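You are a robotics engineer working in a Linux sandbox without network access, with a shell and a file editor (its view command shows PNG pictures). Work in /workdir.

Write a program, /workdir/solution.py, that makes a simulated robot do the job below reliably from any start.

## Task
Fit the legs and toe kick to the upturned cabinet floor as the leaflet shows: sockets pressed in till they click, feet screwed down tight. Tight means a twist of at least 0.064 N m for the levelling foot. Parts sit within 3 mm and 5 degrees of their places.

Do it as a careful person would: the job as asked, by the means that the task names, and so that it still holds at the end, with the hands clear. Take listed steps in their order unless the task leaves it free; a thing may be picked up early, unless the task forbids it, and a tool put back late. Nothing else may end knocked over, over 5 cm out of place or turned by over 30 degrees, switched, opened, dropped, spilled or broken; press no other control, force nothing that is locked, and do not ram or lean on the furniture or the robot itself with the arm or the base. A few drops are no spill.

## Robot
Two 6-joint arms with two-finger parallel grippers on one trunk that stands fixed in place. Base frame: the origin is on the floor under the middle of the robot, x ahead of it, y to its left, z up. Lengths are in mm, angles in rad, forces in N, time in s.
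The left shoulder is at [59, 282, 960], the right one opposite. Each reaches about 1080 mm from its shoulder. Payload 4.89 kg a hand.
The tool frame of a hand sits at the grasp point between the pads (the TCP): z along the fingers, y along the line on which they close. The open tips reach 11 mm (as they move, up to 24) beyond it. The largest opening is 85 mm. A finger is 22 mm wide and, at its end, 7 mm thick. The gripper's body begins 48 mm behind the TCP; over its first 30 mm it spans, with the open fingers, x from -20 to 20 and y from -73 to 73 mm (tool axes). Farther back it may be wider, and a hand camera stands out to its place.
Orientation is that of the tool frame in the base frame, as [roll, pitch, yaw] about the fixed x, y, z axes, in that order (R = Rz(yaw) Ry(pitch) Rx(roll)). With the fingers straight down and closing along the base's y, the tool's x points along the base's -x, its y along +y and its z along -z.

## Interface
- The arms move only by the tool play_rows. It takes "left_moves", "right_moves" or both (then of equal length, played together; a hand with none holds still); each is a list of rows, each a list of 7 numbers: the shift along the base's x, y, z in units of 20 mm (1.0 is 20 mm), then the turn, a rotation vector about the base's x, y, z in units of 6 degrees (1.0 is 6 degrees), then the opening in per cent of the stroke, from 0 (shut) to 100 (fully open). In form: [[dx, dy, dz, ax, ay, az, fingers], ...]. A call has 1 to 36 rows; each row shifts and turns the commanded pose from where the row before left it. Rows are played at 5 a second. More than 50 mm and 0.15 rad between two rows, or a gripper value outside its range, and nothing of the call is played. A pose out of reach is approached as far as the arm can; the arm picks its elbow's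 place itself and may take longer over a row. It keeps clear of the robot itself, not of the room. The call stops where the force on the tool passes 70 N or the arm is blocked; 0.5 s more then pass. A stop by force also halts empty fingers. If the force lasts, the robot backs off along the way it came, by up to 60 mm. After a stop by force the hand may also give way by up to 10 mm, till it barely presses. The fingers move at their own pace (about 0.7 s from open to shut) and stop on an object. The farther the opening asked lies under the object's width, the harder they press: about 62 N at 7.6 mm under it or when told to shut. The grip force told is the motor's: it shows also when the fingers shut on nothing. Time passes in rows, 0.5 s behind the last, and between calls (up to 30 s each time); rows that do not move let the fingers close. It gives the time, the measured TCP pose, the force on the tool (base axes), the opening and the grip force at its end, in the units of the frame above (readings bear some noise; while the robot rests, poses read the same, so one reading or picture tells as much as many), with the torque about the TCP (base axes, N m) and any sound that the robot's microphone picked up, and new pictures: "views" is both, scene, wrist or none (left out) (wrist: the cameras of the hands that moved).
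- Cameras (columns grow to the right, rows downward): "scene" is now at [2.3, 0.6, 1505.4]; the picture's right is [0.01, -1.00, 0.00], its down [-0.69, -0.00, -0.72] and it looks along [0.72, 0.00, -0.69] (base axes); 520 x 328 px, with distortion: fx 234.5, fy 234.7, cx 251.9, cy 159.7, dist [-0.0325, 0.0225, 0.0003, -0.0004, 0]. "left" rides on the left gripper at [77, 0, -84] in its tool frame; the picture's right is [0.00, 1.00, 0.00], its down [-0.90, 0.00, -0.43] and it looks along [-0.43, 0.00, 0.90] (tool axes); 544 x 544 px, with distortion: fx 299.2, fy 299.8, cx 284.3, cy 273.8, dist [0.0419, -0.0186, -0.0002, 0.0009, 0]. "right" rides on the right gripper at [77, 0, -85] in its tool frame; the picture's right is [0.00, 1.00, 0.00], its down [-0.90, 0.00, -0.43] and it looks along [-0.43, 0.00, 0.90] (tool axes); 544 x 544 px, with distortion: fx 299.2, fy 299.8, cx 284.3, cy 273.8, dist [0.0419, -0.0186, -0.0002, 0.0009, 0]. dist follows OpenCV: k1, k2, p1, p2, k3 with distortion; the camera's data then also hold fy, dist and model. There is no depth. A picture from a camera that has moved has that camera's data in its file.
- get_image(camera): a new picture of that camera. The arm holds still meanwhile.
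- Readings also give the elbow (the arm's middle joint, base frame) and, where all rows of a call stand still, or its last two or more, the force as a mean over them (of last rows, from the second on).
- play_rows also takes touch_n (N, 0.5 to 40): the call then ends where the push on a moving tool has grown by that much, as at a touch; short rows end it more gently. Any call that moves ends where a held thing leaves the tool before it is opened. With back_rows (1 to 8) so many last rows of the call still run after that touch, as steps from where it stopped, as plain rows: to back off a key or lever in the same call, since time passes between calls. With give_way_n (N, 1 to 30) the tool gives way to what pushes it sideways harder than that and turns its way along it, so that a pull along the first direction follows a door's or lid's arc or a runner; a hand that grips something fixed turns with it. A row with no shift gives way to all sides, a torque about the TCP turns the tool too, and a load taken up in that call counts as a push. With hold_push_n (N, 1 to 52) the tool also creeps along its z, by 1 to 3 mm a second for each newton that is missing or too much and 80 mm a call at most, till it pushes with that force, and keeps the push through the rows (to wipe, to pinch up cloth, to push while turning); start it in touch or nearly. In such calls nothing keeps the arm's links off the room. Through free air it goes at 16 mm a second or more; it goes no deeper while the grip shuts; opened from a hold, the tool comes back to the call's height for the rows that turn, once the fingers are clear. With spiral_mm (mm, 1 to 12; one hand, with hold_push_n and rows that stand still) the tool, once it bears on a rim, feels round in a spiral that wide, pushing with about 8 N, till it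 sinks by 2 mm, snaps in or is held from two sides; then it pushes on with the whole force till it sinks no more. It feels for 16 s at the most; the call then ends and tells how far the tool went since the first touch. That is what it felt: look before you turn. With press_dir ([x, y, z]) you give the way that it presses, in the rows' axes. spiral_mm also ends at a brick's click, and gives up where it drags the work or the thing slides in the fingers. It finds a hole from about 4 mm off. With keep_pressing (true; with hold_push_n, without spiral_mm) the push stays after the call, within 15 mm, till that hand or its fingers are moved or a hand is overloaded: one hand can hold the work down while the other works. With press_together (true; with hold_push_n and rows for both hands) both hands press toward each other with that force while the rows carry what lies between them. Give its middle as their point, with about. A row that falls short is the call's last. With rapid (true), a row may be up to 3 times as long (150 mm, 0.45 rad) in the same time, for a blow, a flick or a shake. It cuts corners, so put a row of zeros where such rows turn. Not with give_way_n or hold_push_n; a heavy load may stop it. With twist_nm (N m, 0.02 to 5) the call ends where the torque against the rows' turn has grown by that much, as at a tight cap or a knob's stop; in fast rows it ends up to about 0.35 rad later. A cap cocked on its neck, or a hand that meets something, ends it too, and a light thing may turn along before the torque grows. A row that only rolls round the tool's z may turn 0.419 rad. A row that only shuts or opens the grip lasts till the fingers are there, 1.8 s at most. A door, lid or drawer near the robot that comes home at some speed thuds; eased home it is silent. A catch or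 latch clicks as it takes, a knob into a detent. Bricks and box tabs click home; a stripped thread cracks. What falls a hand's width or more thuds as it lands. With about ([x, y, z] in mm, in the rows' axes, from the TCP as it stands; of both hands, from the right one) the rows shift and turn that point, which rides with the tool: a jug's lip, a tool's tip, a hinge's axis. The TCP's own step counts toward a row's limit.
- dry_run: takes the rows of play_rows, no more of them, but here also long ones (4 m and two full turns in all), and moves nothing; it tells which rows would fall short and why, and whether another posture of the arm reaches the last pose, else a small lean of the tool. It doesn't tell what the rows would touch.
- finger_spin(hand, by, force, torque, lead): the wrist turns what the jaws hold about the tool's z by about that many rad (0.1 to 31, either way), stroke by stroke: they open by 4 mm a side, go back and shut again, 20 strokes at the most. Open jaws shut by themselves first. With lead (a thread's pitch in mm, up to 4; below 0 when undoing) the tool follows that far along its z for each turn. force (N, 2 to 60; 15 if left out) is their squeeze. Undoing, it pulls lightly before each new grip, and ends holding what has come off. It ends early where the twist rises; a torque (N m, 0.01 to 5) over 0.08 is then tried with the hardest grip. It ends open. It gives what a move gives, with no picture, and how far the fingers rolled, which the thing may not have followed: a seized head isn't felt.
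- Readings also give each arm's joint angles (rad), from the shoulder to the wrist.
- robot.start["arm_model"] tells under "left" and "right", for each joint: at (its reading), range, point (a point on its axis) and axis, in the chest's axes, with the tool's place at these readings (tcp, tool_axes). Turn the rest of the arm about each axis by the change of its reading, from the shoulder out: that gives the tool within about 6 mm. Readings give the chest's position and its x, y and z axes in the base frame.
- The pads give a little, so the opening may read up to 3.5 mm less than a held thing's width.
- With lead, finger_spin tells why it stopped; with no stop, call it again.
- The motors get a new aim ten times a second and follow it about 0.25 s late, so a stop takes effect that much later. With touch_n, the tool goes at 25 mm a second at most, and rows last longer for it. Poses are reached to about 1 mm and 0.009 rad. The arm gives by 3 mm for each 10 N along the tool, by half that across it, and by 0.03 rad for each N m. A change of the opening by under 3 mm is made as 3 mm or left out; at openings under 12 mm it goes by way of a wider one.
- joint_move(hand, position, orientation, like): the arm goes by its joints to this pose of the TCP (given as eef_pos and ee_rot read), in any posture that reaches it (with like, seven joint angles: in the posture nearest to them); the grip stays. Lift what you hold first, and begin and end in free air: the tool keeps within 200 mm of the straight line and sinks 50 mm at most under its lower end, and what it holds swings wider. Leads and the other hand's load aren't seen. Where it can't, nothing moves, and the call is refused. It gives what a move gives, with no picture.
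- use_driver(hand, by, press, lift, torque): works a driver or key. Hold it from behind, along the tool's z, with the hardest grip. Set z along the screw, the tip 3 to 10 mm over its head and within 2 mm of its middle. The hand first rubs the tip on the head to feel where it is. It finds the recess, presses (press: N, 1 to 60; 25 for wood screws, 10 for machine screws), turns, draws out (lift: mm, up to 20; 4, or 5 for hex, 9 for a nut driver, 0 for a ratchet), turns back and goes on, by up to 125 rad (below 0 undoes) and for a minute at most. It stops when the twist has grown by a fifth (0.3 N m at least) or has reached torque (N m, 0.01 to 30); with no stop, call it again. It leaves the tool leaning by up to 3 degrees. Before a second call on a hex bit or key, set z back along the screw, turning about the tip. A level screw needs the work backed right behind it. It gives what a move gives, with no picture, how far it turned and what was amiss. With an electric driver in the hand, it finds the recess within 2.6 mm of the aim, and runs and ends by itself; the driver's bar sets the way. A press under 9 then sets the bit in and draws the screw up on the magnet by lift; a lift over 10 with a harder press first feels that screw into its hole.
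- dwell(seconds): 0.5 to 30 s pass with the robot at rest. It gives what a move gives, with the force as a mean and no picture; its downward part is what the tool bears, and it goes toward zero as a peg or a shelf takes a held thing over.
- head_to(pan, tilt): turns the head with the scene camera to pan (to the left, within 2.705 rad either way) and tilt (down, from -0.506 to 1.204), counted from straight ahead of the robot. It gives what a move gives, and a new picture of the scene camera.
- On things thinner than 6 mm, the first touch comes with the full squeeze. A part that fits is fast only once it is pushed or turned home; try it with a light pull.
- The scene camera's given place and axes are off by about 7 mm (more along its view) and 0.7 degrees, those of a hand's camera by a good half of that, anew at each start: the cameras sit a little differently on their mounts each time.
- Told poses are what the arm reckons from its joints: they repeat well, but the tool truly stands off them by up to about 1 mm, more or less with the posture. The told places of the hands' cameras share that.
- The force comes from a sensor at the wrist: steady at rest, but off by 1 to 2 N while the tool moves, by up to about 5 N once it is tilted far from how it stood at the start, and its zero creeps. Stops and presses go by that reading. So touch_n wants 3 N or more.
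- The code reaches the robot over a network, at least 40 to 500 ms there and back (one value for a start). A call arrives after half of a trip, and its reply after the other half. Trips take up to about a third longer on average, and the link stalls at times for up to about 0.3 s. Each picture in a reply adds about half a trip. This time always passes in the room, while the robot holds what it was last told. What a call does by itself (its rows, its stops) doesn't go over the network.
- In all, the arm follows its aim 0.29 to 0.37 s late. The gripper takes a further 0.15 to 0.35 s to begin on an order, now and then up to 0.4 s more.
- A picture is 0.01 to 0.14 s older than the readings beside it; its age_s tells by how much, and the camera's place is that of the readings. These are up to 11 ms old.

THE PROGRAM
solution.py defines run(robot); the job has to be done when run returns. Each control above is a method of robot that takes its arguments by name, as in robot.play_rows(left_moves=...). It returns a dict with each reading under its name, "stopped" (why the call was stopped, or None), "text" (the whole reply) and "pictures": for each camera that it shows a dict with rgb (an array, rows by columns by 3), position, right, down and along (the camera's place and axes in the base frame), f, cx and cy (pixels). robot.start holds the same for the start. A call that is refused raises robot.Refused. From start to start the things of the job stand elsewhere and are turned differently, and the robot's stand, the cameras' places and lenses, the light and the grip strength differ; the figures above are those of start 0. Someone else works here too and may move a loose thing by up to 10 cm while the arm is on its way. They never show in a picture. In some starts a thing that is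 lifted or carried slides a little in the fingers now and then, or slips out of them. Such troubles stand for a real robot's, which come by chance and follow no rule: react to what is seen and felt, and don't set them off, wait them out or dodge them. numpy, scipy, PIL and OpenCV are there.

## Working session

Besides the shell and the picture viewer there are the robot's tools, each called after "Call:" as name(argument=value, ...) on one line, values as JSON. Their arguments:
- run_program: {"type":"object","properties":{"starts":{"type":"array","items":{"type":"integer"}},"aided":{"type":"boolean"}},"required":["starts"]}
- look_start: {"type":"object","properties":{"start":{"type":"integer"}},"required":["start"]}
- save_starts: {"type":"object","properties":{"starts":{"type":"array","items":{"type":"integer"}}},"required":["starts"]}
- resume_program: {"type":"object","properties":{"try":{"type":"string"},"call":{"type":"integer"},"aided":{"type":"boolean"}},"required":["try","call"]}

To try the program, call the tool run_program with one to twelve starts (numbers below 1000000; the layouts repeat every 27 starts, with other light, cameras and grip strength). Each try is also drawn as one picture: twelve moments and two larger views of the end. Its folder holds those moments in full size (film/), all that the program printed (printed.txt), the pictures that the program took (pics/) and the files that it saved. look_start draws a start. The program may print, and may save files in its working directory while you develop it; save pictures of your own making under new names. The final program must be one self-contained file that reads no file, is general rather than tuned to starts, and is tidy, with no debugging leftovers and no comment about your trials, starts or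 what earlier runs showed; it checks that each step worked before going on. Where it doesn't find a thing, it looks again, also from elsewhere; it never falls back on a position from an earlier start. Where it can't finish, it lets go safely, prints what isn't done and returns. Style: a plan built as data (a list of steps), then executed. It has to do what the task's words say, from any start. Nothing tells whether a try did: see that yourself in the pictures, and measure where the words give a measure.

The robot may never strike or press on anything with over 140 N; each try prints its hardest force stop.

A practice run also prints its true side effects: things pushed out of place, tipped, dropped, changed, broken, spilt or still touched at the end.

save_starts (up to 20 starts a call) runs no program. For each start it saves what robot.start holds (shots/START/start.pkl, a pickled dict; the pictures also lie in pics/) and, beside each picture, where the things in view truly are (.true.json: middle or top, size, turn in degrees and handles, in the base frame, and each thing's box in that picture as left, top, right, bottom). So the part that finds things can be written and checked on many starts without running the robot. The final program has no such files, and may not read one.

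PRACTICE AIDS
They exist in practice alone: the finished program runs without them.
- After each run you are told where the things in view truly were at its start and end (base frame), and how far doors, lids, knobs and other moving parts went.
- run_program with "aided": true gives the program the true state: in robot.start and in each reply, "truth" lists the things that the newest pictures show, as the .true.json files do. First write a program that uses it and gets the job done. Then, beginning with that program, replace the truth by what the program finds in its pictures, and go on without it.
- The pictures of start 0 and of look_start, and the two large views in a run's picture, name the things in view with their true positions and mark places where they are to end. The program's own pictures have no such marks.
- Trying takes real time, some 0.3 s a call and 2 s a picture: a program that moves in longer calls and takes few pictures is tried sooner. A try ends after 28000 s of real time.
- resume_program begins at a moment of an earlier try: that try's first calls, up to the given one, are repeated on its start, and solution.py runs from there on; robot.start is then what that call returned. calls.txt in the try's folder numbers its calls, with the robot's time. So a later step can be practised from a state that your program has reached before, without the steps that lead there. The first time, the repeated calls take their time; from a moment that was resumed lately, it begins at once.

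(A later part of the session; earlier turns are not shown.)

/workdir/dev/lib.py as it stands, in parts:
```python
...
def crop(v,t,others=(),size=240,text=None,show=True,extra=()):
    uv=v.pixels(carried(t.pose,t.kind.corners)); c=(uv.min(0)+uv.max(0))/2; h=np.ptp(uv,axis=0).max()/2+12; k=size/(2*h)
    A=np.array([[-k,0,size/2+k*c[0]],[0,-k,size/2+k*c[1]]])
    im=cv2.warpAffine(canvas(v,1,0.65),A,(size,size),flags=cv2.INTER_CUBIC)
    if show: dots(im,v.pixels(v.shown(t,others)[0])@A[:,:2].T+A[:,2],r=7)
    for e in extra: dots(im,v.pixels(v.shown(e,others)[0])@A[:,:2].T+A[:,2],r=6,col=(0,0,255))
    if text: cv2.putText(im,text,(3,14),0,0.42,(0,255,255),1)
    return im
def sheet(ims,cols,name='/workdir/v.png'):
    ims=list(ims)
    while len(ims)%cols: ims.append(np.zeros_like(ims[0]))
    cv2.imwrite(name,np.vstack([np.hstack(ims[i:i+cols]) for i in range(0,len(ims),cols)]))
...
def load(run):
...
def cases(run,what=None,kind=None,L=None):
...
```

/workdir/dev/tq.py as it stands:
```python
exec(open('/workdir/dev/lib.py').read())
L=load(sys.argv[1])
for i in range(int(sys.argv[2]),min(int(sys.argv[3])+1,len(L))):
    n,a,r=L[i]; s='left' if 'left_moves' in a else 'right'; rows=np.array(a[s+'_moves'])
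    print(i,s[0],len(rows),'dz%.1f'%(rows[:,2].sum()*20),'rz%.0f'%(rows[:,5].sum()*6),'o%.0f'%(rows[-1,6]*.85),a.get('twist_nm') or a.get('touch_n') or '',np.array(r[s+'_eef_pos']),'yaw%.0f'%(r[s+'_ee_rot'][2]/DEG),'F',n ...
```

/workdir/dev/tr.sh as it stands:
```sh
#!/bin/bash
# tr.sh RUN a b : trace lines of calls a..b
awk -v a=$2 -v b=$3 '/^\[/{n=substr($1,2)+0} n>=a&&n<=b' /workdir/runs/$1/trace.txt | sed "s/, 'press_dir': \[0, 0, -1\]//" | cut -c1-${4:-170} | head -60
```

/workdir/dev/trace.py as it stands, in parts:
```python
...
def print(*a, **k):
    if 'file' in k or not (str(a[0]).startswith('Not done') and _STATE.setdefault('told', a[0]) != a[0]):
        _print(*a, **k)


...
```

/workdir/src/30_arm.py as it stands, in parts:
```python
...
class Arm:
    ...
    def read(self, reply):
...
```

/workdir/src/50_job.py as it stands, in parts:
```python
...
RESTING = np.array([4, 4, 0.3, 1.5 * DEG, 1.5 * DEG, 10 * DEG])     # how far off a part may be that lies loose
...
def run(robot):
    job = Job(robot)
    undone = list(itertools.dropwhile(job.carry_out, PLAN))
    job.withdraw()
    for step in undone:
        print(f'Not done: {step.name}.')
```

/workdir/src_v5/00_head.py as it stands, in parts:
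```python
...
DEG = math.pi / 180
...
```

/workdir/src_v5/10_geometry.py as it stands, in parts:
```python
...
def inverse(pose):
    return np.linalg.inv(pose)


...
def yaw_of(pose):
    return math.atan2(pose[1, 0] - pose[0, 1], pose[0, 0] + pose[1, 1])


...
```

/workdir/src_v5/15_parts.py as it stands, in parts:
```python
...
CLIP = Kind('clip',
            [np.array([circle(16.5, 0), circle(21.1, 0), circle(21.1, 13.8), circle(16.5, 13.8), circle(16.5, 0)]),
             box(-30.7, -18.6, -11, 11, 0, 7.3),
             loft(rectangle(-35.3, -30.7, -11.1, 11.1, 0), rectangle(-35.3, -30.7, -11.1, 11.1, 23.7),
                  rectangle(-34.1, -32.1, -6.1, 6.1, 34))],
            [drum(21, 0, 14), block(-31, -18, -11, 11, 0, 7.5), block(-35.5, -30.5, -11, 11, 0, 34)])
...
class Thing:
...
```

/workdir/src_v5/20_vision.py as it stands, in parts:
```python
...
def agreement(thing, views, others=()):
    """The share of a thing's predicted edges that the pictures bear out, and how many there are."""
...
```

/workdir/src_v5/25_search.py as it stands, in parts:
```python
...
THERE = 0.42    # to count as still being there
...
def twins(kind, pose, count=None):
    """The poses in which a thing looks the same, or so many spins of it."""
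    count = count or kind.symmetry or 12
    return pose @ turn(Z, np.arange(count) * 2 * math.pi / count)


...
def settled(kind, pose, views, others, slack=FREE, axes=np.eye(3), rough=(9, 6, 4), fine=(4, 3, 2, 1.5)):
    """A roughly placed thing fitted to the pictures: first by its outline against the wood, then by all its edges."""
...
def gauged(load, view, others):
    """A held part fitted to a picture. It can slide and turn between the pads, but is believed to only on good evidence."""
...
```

View /workdir/v.png

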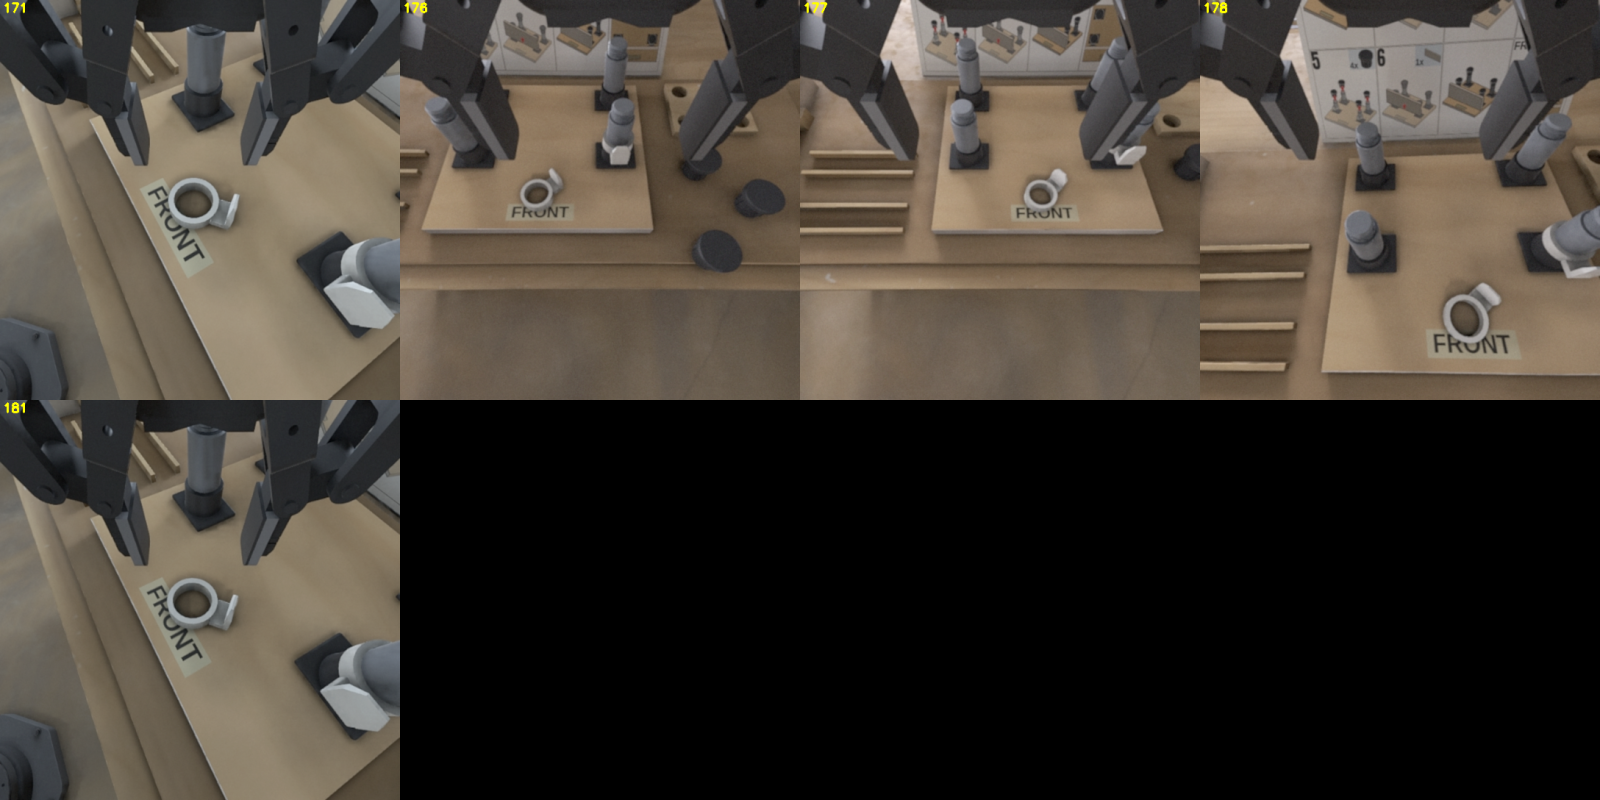

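```bash
cd /workdir && dev/tr.sh 022_start3 150 171 220; cat > /tmp/a.py <<'E'
exec(open('/workdir/dev/lib.py').read())
C=[c for c in cases('022_start3',kind='clip') if 150<c['n']<182]
ims=[]
for c in C:
    print(c['what'],c['n'],c.keys())
    if 'view' in c:
        t=Thing(CLIP,c.get('result',c['pose'])) if isinstance(c.get('result'),np.ndarray) else c['thing']
        ims.append(crop(c['view'],t,c['others'],300,text=f"{c['what']} {c['n']}"))
sheet(ims,4)
E
python /tmp/a.py; cat dev/rec.py
```

```text
[151 504]   lifted w 41.9
[153 516]   gauge [ 1.2  1.  -0. ] [-0. -0. -1.] merit 0.82
[153 516]   track [ 2.2 -0.6 -0.3] [ 0.  0. -0.] merit 0.74 n 78
[154 519]   lined up lean 10 part (-20.4 -104.5 30.0 y-0.0 t0.0)
[155 525]   lower short 0.1 F [0.1 0.3 0.7] stopped in row 28 (l 
[155 525]   insert True [0.3 0.  0.1] [-0.2 -0.1  0.2]
[157 529]   track [0.3 0.6 0.1] [ 0.  -0.  -0.1] merit 0.75 n 83
[157 529]   behold clip [ 0.1 -0.7  0.1] [ 0.  -0.   0.2] merit 0.81 local (-20.2 -105.2 30.1 y0.2 t0.0)
[157 529]   accepted
[157 529] == slide on the front left clip
[157 529]   pick left clip (995.4 226.1 751.1 y150.9 t18.2) lean 12 w 42.0 cost 9.2 REST (-90.0 7.1 0.0 y90.0 t0.0)
[159 542]   behold clip [ 0.4 -0.1  0. ] [0.1 0.1 0.5] merit 0.71 local (169.7 246.9 -16.5 y151.4 t18.3)
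[164 553]   lifted w 41.6
[166 565]   gauge [-0.8  2.5  0.8] [-0.2  0.2 -1.4] merit 0.74
[166 565]   track [-1.2 -0.9  0.4] [ 0. -0.  0.] merit 0.83 n 75
[167 568]   lined up lean 30 part (-90.0 7.1 0.0 y90.0 t0.0)
[168 570]   lower short 1.0 F [-0.2  0.5  0.6] stopped in row 7 (le 
[170 574]   track [1.  0.7 0. ] [-0. -0. -0.] merit 0.70 n 136
[170 574]   behold clip [ 0.1 -2.   0.1] [0.  0.  0.4] merit 0.69 local (-89.9 5.1 0.1 y90.4 t0.0)
[170 574]   pick left clip (735.9 -16.0 768.2 y90.4 t0.0) lean 0 w 42.0 cost 2.5 
[171 580]   behold clip [0.9 0.  0. ] [0.  0.  0.7] merit 0.70 local (-89.0 5.1 0.1 y91.1 t0.0)
gauge 153 dict_keys(['what', 'n', 'side', 'mount', 'wood', 'kind', 'pose', 'extra', 'panel', 'fitted', 'others', 'thing', 'run', 'reply', 'view'])
behold 157 dict_keys(['what', 'n', 'side', 'mount', 'wood', 'kind', 'pose', 'extra', 'panel', 'fitted', 'others', 'thing', 'run', 'reply', 'view'])
pick 157 dict_keys(['what', 'n', 'side', 'mount', 'wood', 'kind', 'pose', 'extra', 'panel', 'fitted', 'others', 'thing', 'run', 'reply', 'view'])
behold 159 dict_keys(['what', 'n', 'side', 'mount', 'wood', 'kind', 'pose', 'extra', 'panel', 'fitted', 'others', 'thing', 'run', 'reply', 'view'])
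gauge 166 dict_keys(['what', 'n', 'side', 'mount', 'wood', 'kind', 'pose', 'extra', 'panel', 'fitted', 'others', 'thing', 'run', 'reply', 'view'])
behold 170 dict_keys(['what', 'n', 'side', 'mount', 'wood', 'kind', 'pose', 'extra', 'panel', 'fitted', 'others', 'thing', 'run', 'reply', 'view'])
pick 170 dict_keys(['what', 'n', 'side', 'mount', 'wood', 'kind', 'pose', 'extra', 'panel', 'fitted', 'others', 'thing', 'run', 'reply', 'view'])
behold 171 dict_keys(['what', 'n', 'side', 'mount', 'wood', 'kind', 'pose', 'extra', 'panel', 'fitted', 'others', 'thing', 'run', 'reply', 'view'])
pick 179 dict_keys(['what', 'n', 'side', 'mount', 'wood', 'kind', 'pose', 'extra', 'panel', 'fitted', 'others', 'thing', 'run', 'reply'])
behold 181 dict_keys(['what', 'n', 'side', 'mount', 'wood', 'kind', 'pose', 'extra', 'panel', 'fitted', 'others', 'thing', 'run', 'reply', 'view'])


import pickle as _pickle


class _Recorder:
    def __init__(self, robot):
        self._robot, self.Refused, self.start = robot, robot.Refused, robot.start
        self._save('start', {}, robot.start)

    def _save(self, name, asked, reply):
        reply = dict(reply)
        reply['pictures'] = {k: {**v, 'rgb': cv2.imencode('.png', v['rgb'])[1]} for k, v in (reply.get('pictures') or {}).items()}
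        if '_STATE' in globals():
            _STATE.update(n=_STATE['n'] + (name != 'start'), clock=reply.get('clock', 0))
        with open('log.pkl', 'ab') as f:
            _pickle.dump((name, asked, reply), f)

    def __getattr__(self, name):
        def call(**asked):
            reply = getattr(self._robot, name)(**asked)
            self._save(name, asked, reply)
            return reply
        return call


_run = run


def run(robot):
    _run(_Recorder(robot))
```

View /workdir/v.png

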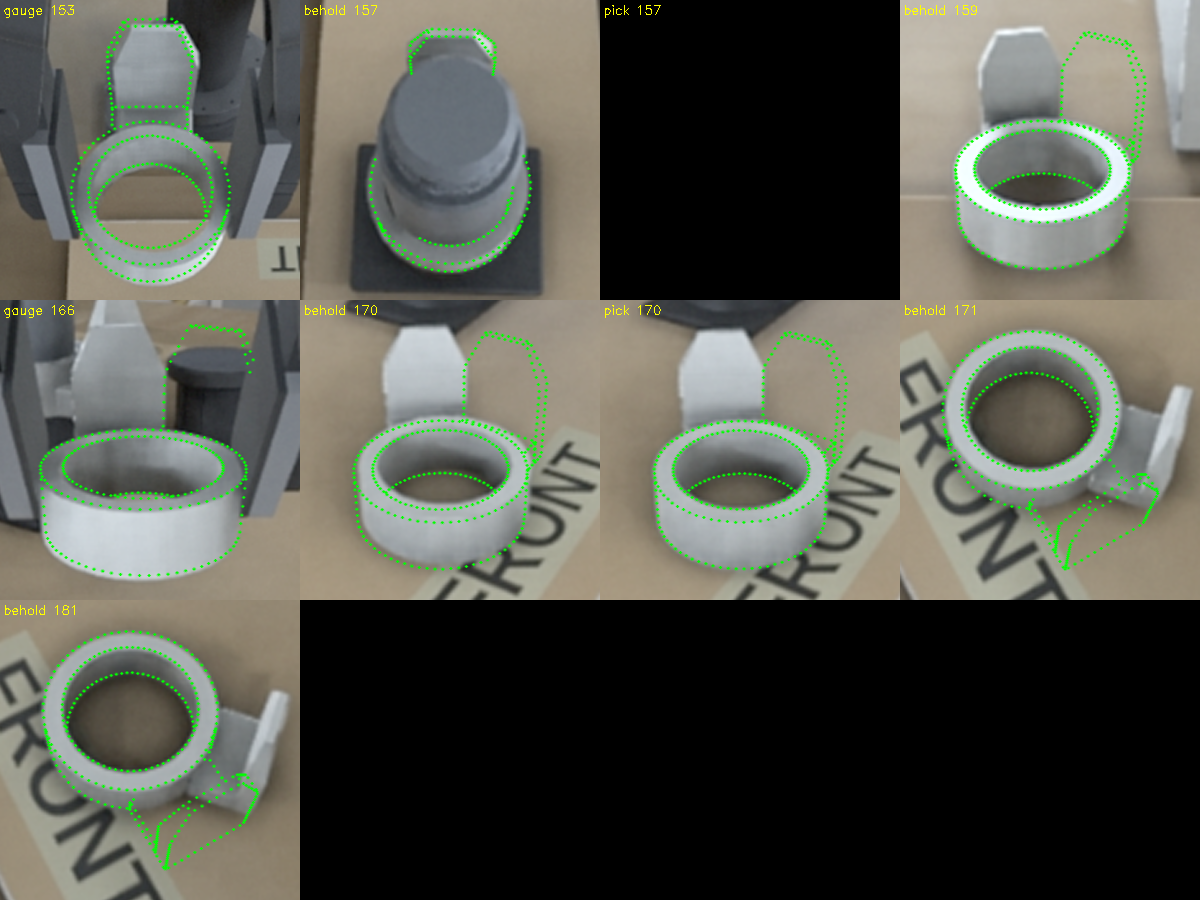

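```bash
cd /workdir && cat src/20_vision.py | sed -n 1,150p
```

```text
# ---------------------------------------------------------------- pictures

INDEPENDENT = 30    # the edge points of a thing in one picture err together, and count as no more than so many


class View:
    """A picture of a hand's camera."""

    def __init__(self, picture, arm):
        self.picture, self.arm = picture, arm
        axes = np.array([picture['right'], picture['down'], picture['along']]).T
        self.told = frame(Rotation.from_matrix(axes).as_matrix(), picture['position'])
        self.gripper = Thing(gripper(round(arm.width)), arm.pose)
        self.image = cv2.GaussianBlur(picture['rgb'].astype(np.float32), (0, 0), 0.7)
        self.mounted(arm.mount)

    def mounted(self, mount):
        self.pose = self.told @ mount
        self.eye = place_of(self.pose)
        return self

    def imagined(self, tool):
        """The same camera with the tool at another pose."""
        view = copy.copy(self)
        view.told = tool @ inverse(self.gripper.pose) @ self.told
        view.gripper = Thing(gripper(round(self.arm.width)), tool)
        return view.mounted(self.arm.mount)

    def pixels(self, points):
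        local = (points - self.eye) @ self.pose[:3, :3]
        x, y = np.moveaxis(np.clip(local[..., :2] / np.maximum(local[..., 2:], 1), -1.5, 1.5), -1, 0)
        lens, r2 = self.picture, x * x + y * y
        k1, k2, p1, p2 = lens['dist'][:4]
        gain = 1 + k1 * r2 + k2 * r2 * r2
        return np.stack([lens['f'] * (x * gain + 2 * p1 * x * y + p2 * (r2 + 2 * x * x)) + lens['cx'],
                         lens['fy'] * (y * gain + p1 * (r2 + 2 * y * y) + 2 * p2 * x * y) + lens['cy']], -1)

    def frames(self, pixels, margin=4):
        return ((pixels > margin) & (pixels < np.array(self.image.shape[1::-1]) - 1 - margin)).all(-1)

    @cached_property
    def warmth(self):
        """High for wood, low for the grey, black and white parts."""
        return cv2.GaussianBlur(np.log((self.image[..., 0] + 8) / (self.image[..., 2] + 8)), (0, 0), 0.8)

    @cached_property
    def grey(self):
        return self.warmth < self.arm.wood - 0.25

    @cached_property
    def cutout(self):
        """The grey things alone, without the edges inside them or those of the wood."""
        return (100 * np.clip((self.arm.wood - 0.15 - self.warmth) / 0.2, 0, 1)).astype(np.float32)

    def lookup(self, image, points, outside=False):
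        pixels = self.pixels(points)
        framed = self.frames(pixels)
        column, row = np.where(framed[:, None], pixels + 0.5, 0).astype(int).T
        return np.where(framed, image[row, column], outside)

    def sample(self, image, pixels, how=cv2.INTER_LINEAR):
        return cv2.remap(image, pixels.astype(np.float32), None, how)

    def silhouette(self, things, grow=0):
        mask = np.zeros(self.image.shape[:2], np.uint8)
        for thing in things:
            for solid in thing.kind.solids:
                corners = self.pixels(carried(thing.pose, solid.reshape(-1, 3)))
                cv2.fillConvexPoly(mask, cv2.convexHull(corners.round().astype(np.int32)), 1)
        return cv2.dilate(mask, np.ones((2 * grow + 1,) * 2, np.uint8)) > 0

    def shows(self, points, others):
        """Which points lie in the picture and behind none of some things."""
        free, rays = self.frames(self.pixels(points)), unit(points - self.eye)
        for other in (self.gripper, *others):
            index = np.flatnonzero(free & (length(np.cross(rays, other.middle - self.eye)) < other.kind.size))
            if len(index):
                local = carried(inverse(other.pose), np.vstack([self.eye, points[index]]))
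                free[index] = ~other.kind.mesh.hides(local[0], local[1:])
        return free

    def shown(self, thing, others=()):
        """Points, directions and weights of those edges of a thing that this picture can show."""
        points, tangents, weights = thing.kind.mesh.shown(carried(inverse(thing.pose), self.eye[None])[0])
        points, tangents = carried(thing.pose, points), tangents @ thing.pose[:3, :3].T
        free = self.shows(points, [other for other in others if other is not thing])
        return points[free], tangents[free], weights[free]

    def sight(self, point, others):
        """How well this view shows the surroundings of a point; 0 if they are mostly hidden."""
        share = self.shows(point + np.vstack([circle(25, -8, count=10), circle(20, 15, count=6)]), others).mean()
        return (share > 0.5) * share ** 3 * 200 / length(point - self.eye)

    def edges(self, points, tangents, reach, rough=False):
        """Searches across each predicted edge: pixels, normals, offsets of the edges found, their strengths."""
        pixels = self.pixels(points)
        along = unit(self.pixels(points + 0.1 * tangents) - pixels)
        normals = along[:, ::-1] * [-1, 1]
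        steps = np.arange(-reach - 1, reach + 1.01, 0.5)
        lines = pixels[:, None] + steps[:, None] * normals[:, None]
        image, how = (self.cutout, cv2.INTER_LINEAR) if rough else (self.image, cv2.INTER_CUBIC)
        profile = np.atleast_3d(sum(self.sample(image, lines + aside * along[:, None], how) for aside in (-1.5, 0, 1.5)) / 3)
        slope = length(profile[:, 2:] - profile[:, :-2])
        before, here, after, steps = slope[:, :-2], slope[:, 1:-1], slope[:, 2:], steps[2:-2]
        merit = ((here >= before) & (here > after)) * np.sqrt(here) * np.exp(-0.5 * (steps / (0.6 * reach)) ** 2)
        best = np.arange(len(points)), merit.argmax(1)
        curve = np.minimum(before[best] - 2 * here[best] + after[best], -1e-6)
        found = merit[best] > 0
        offsets = np.where(found, steps[best[1]] + 0.25 * (before[best] - after[best]) / curve, 0)
        return pixels, normals, offsets, found * np.clip((here[best] - 2) / 8, 0, 1)

    def leverage(self, points, normals):
        """How far each point's pixel moves along its normal when the point moves by 1 mm."""
        local = (points - self.eye) @ self.pose[:3, :3]
        inward = -(normals * local[:, :2]).sum(1) / local[:, 2]
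        return np.c_[normals, inward] @ self.pose[:3, :3].T * self.picture['f'] / local[:, 2:]

    def plan(self, image, grid):
        """An image of this view laid over a grid of points, and where it shows them."""
        pixels = self.pixels(grid)
        blind = self.sample(self.silhouette([self.gripper], 6).astype(np.uint8), pixels, cv2.INTER_NEAREST)
        return self.sample(image, pixels), self.frames(pixels) & (blind == 0)


def fitted(thing, views, slack, others=(), reaches=(5, 3, 2, 1.5, 1.5), axes=np.eye(3), rough=False, riders=()):
    """The pose at which the edges of a thing, and of the riders fixed to it, match the pictures.

    slack tells how far it may be off, along and about the given axes, through its middle. Blur makes a thing
    look a little smaller or larger, so its apparent size is fitted too and says little about its distance.
    """
    group = [Thing(member.kind, member.pose) for member in (thing, *riders)]
    others = [other for other in others if other not in (thing, *riders)] + group
    stiffness, moved = np.diag(1 / np.square([*slack, 0.5 / thing.kind.size])), np.zeros(7)
    for reach in reaches:
        middle = group[0].middle
        levers, offsets, strengths = [np.zeros((0, 7))], [np.zeros(0)], [np.zeros(0)]
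        for view, member in itertools.product(views, group):
            points, tangents, weights = view.shown(member, others)
            if len(points):
                _, normals, offset, strength = view.edges(points, tangents, reach, rough)
                lever = view.leverage(points, normals)
                levers.append(np.c_[lever @ axes, np.cross(points - middle, lever) @ axes, ((points - middle) * lever).sum(1)])
                offsets.append(offset)
                strength = strength * (weights == 1 if rough else weights)
                strengths.append(strength * min(1, INDEPENDENT / (strength.sum() + 1)))
        levers, offsets, strengths = map(np.concatenate, (levers, offsets, strengths))
        step = np.zeros(7)
        for scale in (reach, reach / 2, reach / 4, reach / 4):
            weighted = levers.T * strengths / (1 + ((offsets - levers @ step) / scale) ** 2)
            step = np.linalg.solve(weighted @ levers + stiffness, weighted @ offsets - stiffness @ moved)
```

```bash
cd /workdir && for s in 5 8 9; do echo "== $s"; grep -n -B4 -A9 "INDUCED DROP \(foot\|leg\)" runs/022_start$s/trace.txt | grep -v "track\|RECOVER\|look_around" | cut -c1-230 | sed 's/^[0-9]*[-:]//' | grep "pick\|INDUCED\|loose\|thud\|heard" ; done; python - <<'E'
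exec(open('/workdir/dev/lib.py').read())
for s in (5,8,9):
    L=load(f'022_start{s}')
    print(s,[(i,r.get('heard')) for i,(n,a,r) in enumerate(L) if r.get('heard') and 'snap' not in r['heard']])
E
```

```text
== 5
[131 431]   pick right leg (886.6 -428.2 750.1 y52.6 t0.6) lean 10 w 32.0 cost 1.2 
[137 447]   INDUCED DROP leg [ 884. -428.  886.]
[144 463]   loose foot (818.1 -301.6 749.5 y4.2 t0.8) 0.64; foot (820.5 -463.6 749.4 y-3.6 t0.9) 0.70; leg (887.4 -427.4 750.2 y19.5 t0.3) 0.73; unexpl []
[144 463]   pick right leg (887.4 -427.4 750.2 y19.5 t0.3) lean 10 w 32.0 cost 1.2 
[241 777]   pick left foot (669.3 -303.5 747.2 y0.3 t2.4) lean 19 w 49.5 cost 2.0 
[247 793]   INDUCED DROP foot [ 634. -263.  838.]
[255 815]   loose foot (818.1 -301.6 749.5 y4.2 t0.8) 0.64; unexpl []
[255 815]   pick right foot (820.5 -463.6 749.4 y-3.6 t0.9) lean 20 w 49.5 cost 2.2 
[261 831]   INDUCED DROP foot [ 740. -458.  844.]
[268 847]   loose foot (818.1 -301.6 749.5 y4.2 t0.8) 0.64; foot (685.0 -459.6 748.8 y-3.8 t1.1) 0.72; foot (751.9 -458.3 750.1 y2.5 t0.2) 0.73; unexpl []
[268 847]   pick right foot (751.9 -458.3 750.1 y2.5 t0.2) lean 20 w 49.5 cost 2.1 
== 8
[180 572]   pick right leg (920.9 -465.2 750.9 y32.8 t0.6) lean 1 w 32.0 cost 0.9 
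[186 590]   INDUCED DROP leg [ 917. -458.  861.]
[193 604]   loose foot (961.8 -348.5 746.8 y-8.6 t18.1) 0.84; foot (726.8 -434.0 750.1 y3.8 t0.1) 0.82; leg (917.1 -456.4 750.6 y32.5 t0.0) 0.84; unexpl []
[193 604]   pick right leg (917.1 -456.4 750.6 y32.5 t0.0) lean 0 w 32.0 cost 0.9 
[199 622]   INDUCED DROP leg [ 913. -450.  862.]
[206 637]   loose foot (961.8 -348.5 746.8 y-8.6 t18.1) 0.84; foot (726.8 -434.0 750.1 y3.8 t0.1) 0.82; leg (914.1 -449.7 750.7 y24.9 t0.1) 0.83; unexpl []
[206 637]   pick right leg (914.1 -449.7 750.7 y24.9 t0.1) lean 0 w 32.0 cost 0.9 
[269 818]   pick right foot (630.5 -474.9 750.2 y2.6 t0.1) lean 10 w 49.5 cost 1.5 
[276 838]   INDUCED DROP foot [ 598. -472.  855.]
[283 852]   loose foot (726.8 -434.0 750.1 y3.8 t0.1) 0.82; foot (644.1 -374.9 749.9 y-1.7 t0.6) 0.82; foot (604.0 -471.6 750.2 y-0.5 t0.5) 0.79; unexpl []
[283 852]   pick right foot (604.0 -471.6 750.2 y-0.5 t0.5) lean 10 w 49.5 cost 1.4 
[289 870]   INDUCED DROP foot [ 578. -470.  838.]
[296 884]   loose foot (726.8 -434.0 750.1 y3.8 t0.1) 0.82; foot (644.1 -374.9 749.9 y-1.7 t0.6) 0.82; unexpl []
[296 884]   pick right foot (644.1 -374.9 749.9 y-1.7 t0.6) lean 11 w 49.5 cost 1.4 
== 9
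[126 404]   pick right leg (693.2 -480.9 750.8 y8.1 t0.3) lean 0 w 32.0 cost 0.8 
[132 420]   INDUCED DROP leg [ 693. -481.  886.]
[139 436]   loose foot (725.5 -370.9 750.4 y5.3 t0.3) 0.85; leg (831.5 -391.1 750.8 y-2.2 t0.3) 0.82; leg (660.5 -394.6 750.7 y14.2 t0.1) 0.80; unexpl []
[139 436]   pick right leg (660.5 -394.6 750.7 y14.2 t0.1) lean 0 w 32.0 cost 0.8 
[145 452]   INDUCED DROP leg [ 660. -393.  908.]
[152 467]   loose foot (687.4 -269.7 750.4 y-1.6 t0.7) 0.83; foot (725.5 -370.9 750.4 y5.3 t0.3) 0.85; leg (831.5 -391.1 750.8 y-2.2 t0.3) 0.82; leg (674.1 -420.7 766.8 y32.2 t90.8) 0.82; unexpl []
[152 467]   pick right leg (831.5 -391.1 750.8 y-2.2 t0.3) lean 0 w 32.0 cost 0.9 
5 [(248, 'thud'), (249, 'thud')]
8 [(290, 'thud'), (291, 'thud')]
9 [(134, 'thud')]
```

```bash
cd /workdir && sed -n 150,224p src/20_vision.py; ls runs/022_start5; grep -il "force" runs/02[12]*/printed.txt; python dev/tq.py 022_start5 22 31; python dev/tq.py 021_start129 20 32
```

```text
            step = np.linalg.solve(weighted @ levers + stiffness, weighted @ offsets - stiffness @ moved)
        moved[:6] += step[:6]
        for member in group:
            member.pose = shift(axes @ step[:3]) @ turn(axes @ step[3:6], about=middle) @ member.pose
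    return group[0].pose


def agreement(thing, views, others=()):
    """The share of a thing's predicted edges that the pictures bear out, and how many there are."""
    borne = total = 0.0
    for view in views:
        points, tangents, weights = view.shown(thing, others)
        if len(points):
            _, _, offsets, strengths = view.edges(points, tangents, 2)
            borne += weights @ (np.minimum(2 * strengths, 1) * np.exp(-0.5 * (offsets / 0.9) ** 2))
            total += weights.sum()
    return borne / (total + 8), total


def level_grid(low, high, z):
    return np.stack(np.meshgrid(np.arange(low[0], high[0], 2.0), np.arange(low[1], high[1], 2.0), [z], indexing='ij'), -1)[:, :, 0]


def best_match(plan, grid, pattern, yaws):
    """The pose at which a pattern, a function of x and y in its own frame, matches a plan best."""
    cells = level_grid((-250, -250), (251, 251), 0)
    trials = []
    for yaw in yaws:
        match = cv2.filter2D(plan.astype(np.float32), -1, pattern((cells @ turn(Z, yaw)[:3, :3])[..., :2]).astype(np.float32),
                             borderType=cv2.BORDER_CONSTANT)
        trials.append((match.max(), yaw, np.unravel_index(match.argmax(), match.shape)))
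    _, yaw, cell = max(trials)
    return shift(grid[cell]) @ turn(Z, yaw)


def spot_panel(views):
    """Rough pose of the panel: a bright board with its pattern of dark holes."""
    def detail(image):
        return np.clip(cv2.GaussianBlur(image, (0, 0), 2.5) - cv2.GaussianBlur(image, (0, 0), 7.5), -0.04, 0.04)

    def pattern(cells):
        holes = np.min([length(cells - hole) for hole in PEG_HOLES], axis=0) < 5
        return detail(0.4 * (abs(cells) < (135, 150)).all(-1) - holes)

    grid, seen = level_grid((450, -450), (1150, 450), PANEL_TOP), 0
    for view in views:
        brightness, known = view.plan(np.log(view.image.sum(2) + 30), grid)
        seen += detail(brightness) * ndimage.binary_erosion(known, iterations=10)
    return best_match(seen, grid, pattern, np.arange(-36, 36.1, 1.5) * DEG)


def calibrated(views, panel):
    """How the camera sits on its mount and where the panel lies, from pictures of the panel."""
    def poses(values):
        return shift(values[:3]) @ turn(values[3:6]), shift([*values[6:8], 0]) @ panel @ turn(Z, values[8])

    def errors(values):
        mount, pose = poses(values)
        misses = [strengths * ((view.mounted(mount).pixels(carried(pose, points)) - found) * normals).sum(1)
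                  for view, points, found, normals, strengths in matches]
        return np.concatenate([*misses, values[:6] / np.repeat([4, 0.5 * DEG], 3)])

    values = np.zeros(9)
    for reach in (24, 24, 16, 10, 6, 4, 2, 2):
        mount, pose = poses(values)
        matches = []
        for view in views:
            points, tangents, _ = view.mounted(mount).shown(Thing(PANEL, pose))
            pixels, normals, offsets, strengths = view.edges(points, tangents, reach)
            matches.append((view, carried(inverse(pose), points), pixels + offsets[:, None] * normals, normals, strengths))
        values = least_squares(errors, values, loss='cauchy', f_scale=reach / 5, x_scale='jac', max_nfev=15).x
    errors(values)
    return poses(values)


calls.txt
cases.pkl
film
film.png
log.pkl
pics
printed.txt
solution.py
trace.txt
22 l 7 dz-0.5 rz-0 o85  [715.6 178.9 959.6] yaw-180 F [0.  0.2 0.2] T [-0.02  0.    0.01] w 85.2 
23 l 13 dz50.4 rz-0 o85  [ 438.9  600.1 1010. ] yaw180 F [ 0.  -0.2  0. ] T [ 0.04 -0.02  0.02] w 85.2 
24 r 22 dz-149.8 rz-0 o48  [695.3 154.3 861.1] yaw180 F [-0.2  0.5  0.6] T [-0.09 -0.04 -0.03] w 48.4 
25 r 3 dz-19.8 rz0 o48  [700.5 155.2 841.3] yaw-180 F [0.1 0.6 0.9] T [-0.11  0.02 -0.03] w 48.4 
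26 r 13 dz-49.3 rz-0 o48 5 [708.9 155.7 792.1] yaw-180 F [0.1 0.4 1.1] T [-0.06  0.01 -0.01] w 48.4 
27 r 3 dz0.0 rz0 o27  [709.1 156.3 794.3] yaw-180 F [-1.4  0.1  4.6] T [ 0.05 -0.07  0.01] w 36.0 row 2 
28 r 5 dz14.0 rz0 o27  [708.8 155.8 806.5] yaw-180 F [-0.2  0.2  0.5] T [-0.03 -0.03 -0.04] w 36.0 
29 r 3 dz12.8 rz-0 o27  [708.7 156.  819.9] yaw-180 F [0.3 0.4 0.4] T [-0.07  0.04 -0.04] w 36.0 
30 r 6 dz71.0 rz0 o46  [709.3 156.3 890.7] yaw-180 F [-0.4  0.1  0.4] T [-0.01 -0.07 -0.02] w 46.0 
31 r 3 dz0.0 rz0 o27  [709.3 156.3 890.7] yaw-180 F [-0.5  0.3  0.5] T [-0.05 -0.08 -0.03] w 26.8 
20 l 9 dz-0.2 rz-0 o85  [893.8 248.4 960.5] yaw-180 F [0.1 0.8 0.2] T [-0.12  0.03  0.02] w 85.1 
21 l 7 dz-0.5 rz-0 o85  [784.3 228.7 959.7] yaw180 F [ 0.6  0.  -0.2] T [0.01 0.1  0.02] w 85.1 
22 l 7 dz0.3 rz0 o85  [664.2 228.4 959.7] yaw-180 F [ 0.1 -0.1 -0.1] T [0.03 0.01 0.02] w 85.1 
23 l 12 dz50.3 rz-0 o85  [ 440.2  599.8 1009.2] yaw-180 F [-0.4 -0.7 -0.6] T [ 0.11 -0.06  0.02] w 85.1 
24 r 23 dz-149.1 rz71 o48  [607.4 223.5 862.1] yaw-108 F [-0.9 -0.6  0. ] T [ 0.06 -0.14  0.03] w 48.4 
25 r 3 dz-20.3 rz-1 o48  [612.8 227.  841.9] yaw-110 F [-0.2  0.1  0.1] T [-0.01 -0.05  0.04] w 48.4 
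26 r 13 dz-49.4 rz-0 o48 5 [614.4 235.2 792.6] yaw-110 F [ 0.  -0.2  0.2] T [ 0.04 -0.01  0.03] w 48.4 
27 r 3 dz0.0 rz0 o27  [614.5 235.1 792.8] yaw-110 F [ 0.  -0.1  0.2] T [ 0.02 -0.01  0.04] w 36.3 
28 r 5 dz14.0 rz0 o27  [614.5 235.3 806.3] yaw-110 F [-0.3 -0.4 -0.3] T [ 0.07 -0.04  0.  ] w 36.3 
29 r 3 dz11.5 rz-0 o27  [614.4 234.9 818.1] yaw-110 F [-0.3 -0.7 -0.6] T [ 0.11 -0.06  0.01] w 36.3 
30 r 21 dz14.2 rz-70 o27  [ 927.1 -126.   831.8] yaw-180 F [ 0.1 -0.3  0.2] T [0.06 0.   0.02] w 36.3 
31 r 4 dz-12.8 rz-1 o27  [ 864.8 -124.1  818.9] yaw179 F [ 0.1 -0.4 -0.2] T [ 0.1  -0.02  0.03] w 36.3 
32 r 9 dz-21.9 rz-0 o27 4 [ 865.7 -124.4  808.3] yaw179 F [ 0.5  0.4 -2.3] T [ 0.02 -0.05  0.24] w 36.3 row 7 
```

```bash
cd /workdir && cat dev/trace.py; cat dev/ed.py; cat mk.sh
```

```text
import time as _time, traceback as _tb
_STATE = {'n': 0, 'clock': 0.0, 'truth': None}


def _log(*a):
    with open('trace.txt', 'a') as f:
        print('[%d %.0f]' % (_STATE['n'], _STATE['clock']), *a, file=f)


def _d(T):
    return '(%.1f %.1f %.1f y%.1f t%.1f)' % (*T[:3, 3], yaw_of(T) / DEG, angle_between(T[:3, 2], Z) / DEG)


def _m(a, b):
    return '%s %s' % (np.round(place_of(b - a), 1), np.round(turn_between(a, b) / DEG, 1))


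def _wrap(owner, name, before=None, after=None):
    old = getattr(owner, name) if owner else globals()[name]

    def new(*a, **k):
        note = before(*a, **k) if before else None
        try:
            out = old(*a, **k)
        except Exception as e:
            if not hasattr(e, '_told'):
                e._told = True
                _log('  !!', name, type(e).__name__, e, '' if isinstance(e, Setback) else _tb.format_exc())
            raise
        if after:
            after(note, out, *a, **k)
        return out
    setattr(owner, name, new) if owner else globals().__setitem__(name, new)


_lean = lambda T: angle_between(axis_of(T), -Z) / DEG
np.set_printoptions(suppress=True, precision=2, linewidth=200)


def _stepped(n, o, s, step):
    if step.name.startswith('find'):
        _log('  panel', _d(s.bench.panel.pose), 'mount', _m(np.eye(4), getattr(s, step.arguments[0]).mount))
    if step.name.startswith('list'):
        _log('  loose', *['\n      %s %s %.2f' % (t.kind.name, _d(t.pose), t.merit) for t in s.bench.loose], 'unexpl', np.round(s.bench.unexplained).tolist())


_wrap(Job, 'carry_out', lambda s, step: _log('==', step.name), _stepped)


def _recovering(s, e):
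    _log('  RECOVER', e)
    _STATE['setbacks'] = _STATE.get('setbacks', 0) + 1
    _STATE['none'] = _STATE.get('none', 0) + ('in sight' in str(e) or 'be reached' in str(e))
    if _STATE['setbacks'] > 24 or _STATE['none'] > 1:
        raise _Abort


class _Abort(Exception):
    pass


_wrap(Job, 'recover', _recovering)
_run0 = run


def run(robot):
    try:
        _run0(robot)
    except _Abort:
        print('aborted')


_wrap(Job, 'look_around', lambda s, p: _log('  look_around', np.round(p)),
      lambda n, o, s, p: _log('  loose', *['%s %s %.2f;' % (t.kind.name, _d(t.pose), t.merit) for t in s.bench.loose if length(t.middle - p) < 200], 'unexpl', np.round(s.bench.unexplained).tolist()))
_wrap(Job, 'pick_up', lambda s, t: _log('  pick', t.arm.name, t.part.kind.name, _d(t.part.pose), 'lean %.0f w %.1f cost %.1f' % (_lean(t.tool), t.width, t.cost), '' if t.rest is None else 'REST ' + _d(t.rest)),
      lambda n, o, s, t: _log('  lifted w %.1f' % t.arm.width))
_wrap(Job, 'behold', lambda s, arm, part, *a: part.pose.copy(),
      lambda n, o, s, arm, part, *a: _log('  behold', part.kind.name, _m(n, part.pose), 'merit %.2f' % agreement(part, [arm.view], s.bench.things(part))[0], 'local', _d(s.bench.local(part.pose))))
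_wrap(Job, 'gauge', lambda s, arm: arm.load().pose,
      lambda n, o, s, arm: _log('  gauge', _m(n, arm.load().pose), 'merit %.2f' % agreement(arm.load(), [arm.view], s.bench.things())[0]))
_wrap(Bench, 'track', lambda b, *a: b.panel.pose.copy(), lambda n, o, b, v, others=(): _log('  track', _m(n, b.panel.pose), 'merit %.2f n %d' % agreement(b.panel, v, [*b.things(), *others])))
_wrap(Job, 'line_up', None, lambda n, o, s, arm, *a: _log('  lined up lean %.0f' % _lean(o), 'part', _d(s.bench.local(arm.load(o).pose))))
_wrap(Job, 'lower', lambda s, arm, *a, **k: arm.force.copy(), lambda n, o, s, arm, *a, **k: _log('  lower short %.1f' % o, 'F', arm.force - n, arm.stopped[:20], arm.heard))
_wrap(Job, 'insert', None, lambda n, o, s, arm, kind, tool, se: _log('  insert', o, _m(tool, arm.pose)))
_wrap(Job, 'accept', None, lambda n, o, s, kind, place: o and _log('  accepted'))
_wrap(None, 'plan_strokes', None, lambda n, o, *a: _log('  strokes', o.arm.name, 'lean %.0f span %.1f entry %.1f' % (_lean(o.grip), o.first - o.last, o.entry - o.last)))


def _played(n, o, arm, path=(), opening=None, rest=0, look=False, **options):
    if set(options) - {'touch_n'} or (not o and 'touch_n' not in options):
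        _log('    play', len(path), options, 'z %.1f' % arm.pose[2, 3], 'F', arm.force, 'Tz %.2f' % arm.torque[2], 'w %.1f' % arm.width, arm.stopped[:60], arm.heard)


_wrap(Arm, 'play', None, _played)

_print = print


def print(*a, **k):
    if 'file' in k or not (str(a[0]).startswith('Not done') and _STATE.setdefault('told', a[0]) != a[0]):
        _print(*a, **k)


def _case(what, job, arm, thing, extra=None):
    import pickle
    with open('cases.pkl', 'ab') as f:
        pickle.dump(dict(what=what, n=_STATE['n'], side=arm.name, mount=arm.mount, wood=arm.wood, kind=thing.kind.name, pose=thing.pose.copy(), extra=extra,
                         panel=job.bench.panel.pose.copy(), fitted=[(k.name, p, t.pose.copy()) for (k, p), t in job.bench.fitted.items()],
                         others=[(t.kind.name, t.pose.copy()) for t in job.bench.things(thing)]), f)


_wrap(Job, 'gauge', lambda s, arm: _case('gauge', s, arm, arm.load()))
_wrap(Job, 'behold', lambda s, arm, part, *a: _case('behold', s, arm, part, a))
_wrap(Job, 'pick_up', lambda s, t: _case('pick', s, t.arm, t.part, (t.tool, t.width)))
_wrap(Job, 'nudge', lambda s, arm, part, move: _log('  nudge', _m(part.pose, move @ part.pose)))
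def sub(f,a,b,n=1):
    f='/workdir/src/'+f if '/' not in f else f
    s=open(f).read(); assert s.count(a)>=1,(f,a); assert n==0 or s.count(a)==n,(f,a,s.count(a)); open(f,'w').write(s.replace(a,b))
def redef(f,name,text,indent='    '):
    """replace a def/class (by name) with text"""
    import re
    f='/workdir/src/'+f; s=open(f).read()
    m=re.search(r'^%s(def|class) %s\b.*?(?=^\n*%s(?:def |class |@|# ---)|^\n*(?:[^ \n])|\Z)'%(indent,name,indent),s[0:],re.S|re.M) if False else None
    lines=s.split('\n'); i=[k for k,l in enumerate(lines) if re.match(r'%s(def|class) %s\b'%(indent,name),l)]; assert len(i)==1,(name,i); i=i[0]
    j=i+1
    while j<len(lines) and (not lines[j].strip() or lines[j].startswith(indent+' ')): j+=1
    while not lines[j-1].strip(): j-=1
    lines[i:j]=text.strip('\n').split('\n') if text.strip() else []
    open(f,'w').write('\n'.join(lines))
#!/bin/bash
# mk.sh [final]
cd /workdir
if [ "$1" = final ]; then cat src/*.py > solution.py; else cat src/*.py dev/trace.py dev/rec.py > solution.py; fi
python -c "import ast;ast.parse(open('solution.py').read())" && wc -l solution.py
```

```bash
cd /workdir && python - <<'E'
exec(open('/workdir/dev/lib.py').read())
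import re
for d in sorted(glob.glob('/workdir/runs/0[12]*')):
    if not os.path.exists(d+'/trace.txt') or int(os.path.basename(d)[:3])<14: continue
    L=load(d)
    for i,(n,a,r) in enumerate(L):
        s=r.get('stopped') or ''
        if 'force' in s and 'touch' not in s and ('passed' in s or ' N' in s) and 'grew' not in s:
            print(os.path.basename(d),i,{k:v for k,v in a.items() if 'moves' not in k},s[:200],r.get('heard'))
E
```

```text
014_start32 43 {} stopped in row 1 (left hand): the force on the tool passed its limit at 70 N (the readings are from after the stop); the commanded pose is now the measured one None
016_start55 85 {'hold_push_n': 42, 'press_dir': [0, 0, -1]} stopped in row 4 (left hand): the force on the tool passed its limit at 70 N (the readings are from after the stop); the commanded pose is now the measured one snap
016_start78 227 {'views': 'wrist'} stopped in row 3 (right hand): the force on the tool passed its limit at 70 N (the readings are from after the stop); the commanded pose is now the measured one None
021_start129 66 {'hold_push_n': 42, 'press_dir': [0, 0, -1]} stopped in row 3 (left hand): the force on the tool passed its limit at 70 N (the readings are from after the stop); the commanded pose is now the measured one snap
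021_start129 79 {'hold_push_n': 42, 'press_dir': [0, 0, -1]} stopped in row 4 (left hand): the force on the tool passed its limit at 70 N (the readings are from after the stop); the commanded pose is now the measured one snap
021_start134 50 {'hold_push_n': 42, 'press_dir': [0, 0, -1]} stopped in row 3 (left hand): the force on the tool passed its limit at 70 N (the readings are from after the stop); the commanded pose is now the measured one snap
022_start5 27 {} stopped in row 2 (right hand): the force on the tool passed its limit at 70 N (the readings are from after the stop); the commanded pose is now the measured one None
```

```bash
cd /workdir && cat > /tmp/b.py <<'E'
exec(open('/workdir/dev/lib.py').read())
from multiprocessing import Pool
def ev(fit,views,others):
    m,e=agreement(fit,views,others); return (m-THERE)*e,m,e
def one(run):
    out=[]
    try: C=cases(run,kind='clip')
    except Exception as e: return out
    for c in C:
        if c['what']=='pick' or 'view' not in c: continue
        v,o=c['view'],c['others']; t0=time.time()
        if c['what']=='gauge': cur=gauged(c['thing'],v,o)
        else:
            slack=c['extra'][0] if c['extra'] else RESTING
            cur=max((settled(CLIP,c['pose'],[v],o,slack,**s) for s in ({},{'rough':(),'fine':(8,6,4,3,2,1.5)})),key=lambda t:t.merit)
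        t1=time.time()
        fits=[settled(CLIP,p,[v],o,[0.3,0.3,0.3,0.3*DEG,0.3*DEG,10*DEG],rough=(),fine=(8,4,2,1.5)) for p in twins(CLIP,cur.pose,18)[1:]]
        fits=[f for f in fits if abs(yaw_of(inverse(cur.pose)@f.pose))>10*DEG]
        best=max(fits,key=lambda f:ev(f,[v],o)[0])
        a,b=ev(cur,[v],o),ev(best,[v],o)
        im=crop(v,cur,o,200,text=f"{run[:3]}.{run[9:]} {c['what'][0]}{c['n']} {a[0]:.0f}>{b[0]:.0f}",extra=[best]) if b[0]>a[0]-3 else None
        out.append((run,c['what'],c['n'],a,b,yaw_of(inverse(cur.pose)@best.pose)/DEG,im,time.time()-t1,c['extra'] if c['what']=='behold' else None))
    return out
runs=[os.path.basename(d) for d in sorted(glob.glob('/workdir/runs/0*')) if int(os.path.basename(d)[:3]) in (14,15,16,17,21,22)]
with Pool(2) as p: R=sum(p.map(one,runs),[])
pickle.dump(R,open('/tmp/b.pkl','wb'))
print(len(R),np.mean([r[7] for r in R]))
for r in R:
    if r[6] is not None: print(r[:3],np.round(r[3],2),np.round(r[4],2),round(r[5]),r[8] and np.round(r[8][0],1))
sheet([r[6] for r in R if r[6] is not None][:48],8)
E
time python /tmp/b.py
```

```text
505 0.7798858996665123
('014_start46', 'gauge', 157) [ 68.4    0.68 265.8 ] [ 77.05   0.78 212.  ] 141 None
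('016_start55', 'gauge', 155) [ 54.82   0.61 289.2 ] [ 63.17   0.74 195.8 ] -140 None
('016_start87', 'gauge', 153) [ 81.32   0.76 239.2 ] [ 85.63   0.82 213.  ] 97 None
('017_start95', 'behold', 138) [-110.3     0.05  301.4 ] [-77.9    0.18 319.6 ] -102 ()
('022_start1', 'behold', 253) [ 58.28   0.88 127.4 ] [ 58.01   0.85 136.4 ] -19 [1.  1.  2.  0.  0.  0.2]
('022_start2', 'gauge', 264) [ 65.3    0.67 263.2 ] [ 71.21   0.78 196.6 ] -79 None
('022_start2', 'behold', 268) [ 56.24   0.87 124.2 ] [ 56.06   0.76 166.2 ] 15 [1.  1.  2.  0.  0.  0.2]
('022_start3', 'behold', 159) [ 81.7    0.71 285.2 ] [124.69   0.87 276.  ] 40 ()
('022_start3', 'gauge', 166) [ 68.88   0.74 212.  ] [ 93.59   0.83 229.6 ] 40 None
('022_start3', 'behold', 170) [ 78.67   0.69 286.2 ] [117.68   0.85 274.2 ] 40 [4.  4.  0.3 0.  0.  0.2]
('022_start3', 'behold', 171) [ 82.37   0.69 304.6 ] [128.     0.82 320.4 ] 40 ()
('022_start3', 'behold', 181) [ 93.45   0.72 307.6 ] [137.01   0.85 320.4 ] 39 ()
('022_start3', 'behold', 191) [ 84.98   0.7  305.6 ] [137.51   0.85 322.  ] 39 ()
('022_start3', 'behold', 201) [ 81.77   0.69 305.6 ] [132.41   0.83 321.  ] 40 ()
('022_start3', 'behold', 211) [ 90.64   0.71 307.6 ] [138.67   0.85 321.4 ] 40 ()
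('022_start3', 'behold', 221) [ 82.11   0.69 305.6 ] [140.6    0.86 321.  ] 40 ()
('022_start3', 'behold', 231) [ 85.77   0.7  305.6 ] [142.95   0.87 320.4 ] 39 ()
('022_start3', 'behold', 241) [ 88.03   0.71 305.6 ] [138.42   0.85 321.  ] 39 ()
real	4m34.442s
user	7m48.622s
sys	0m2.841s
```

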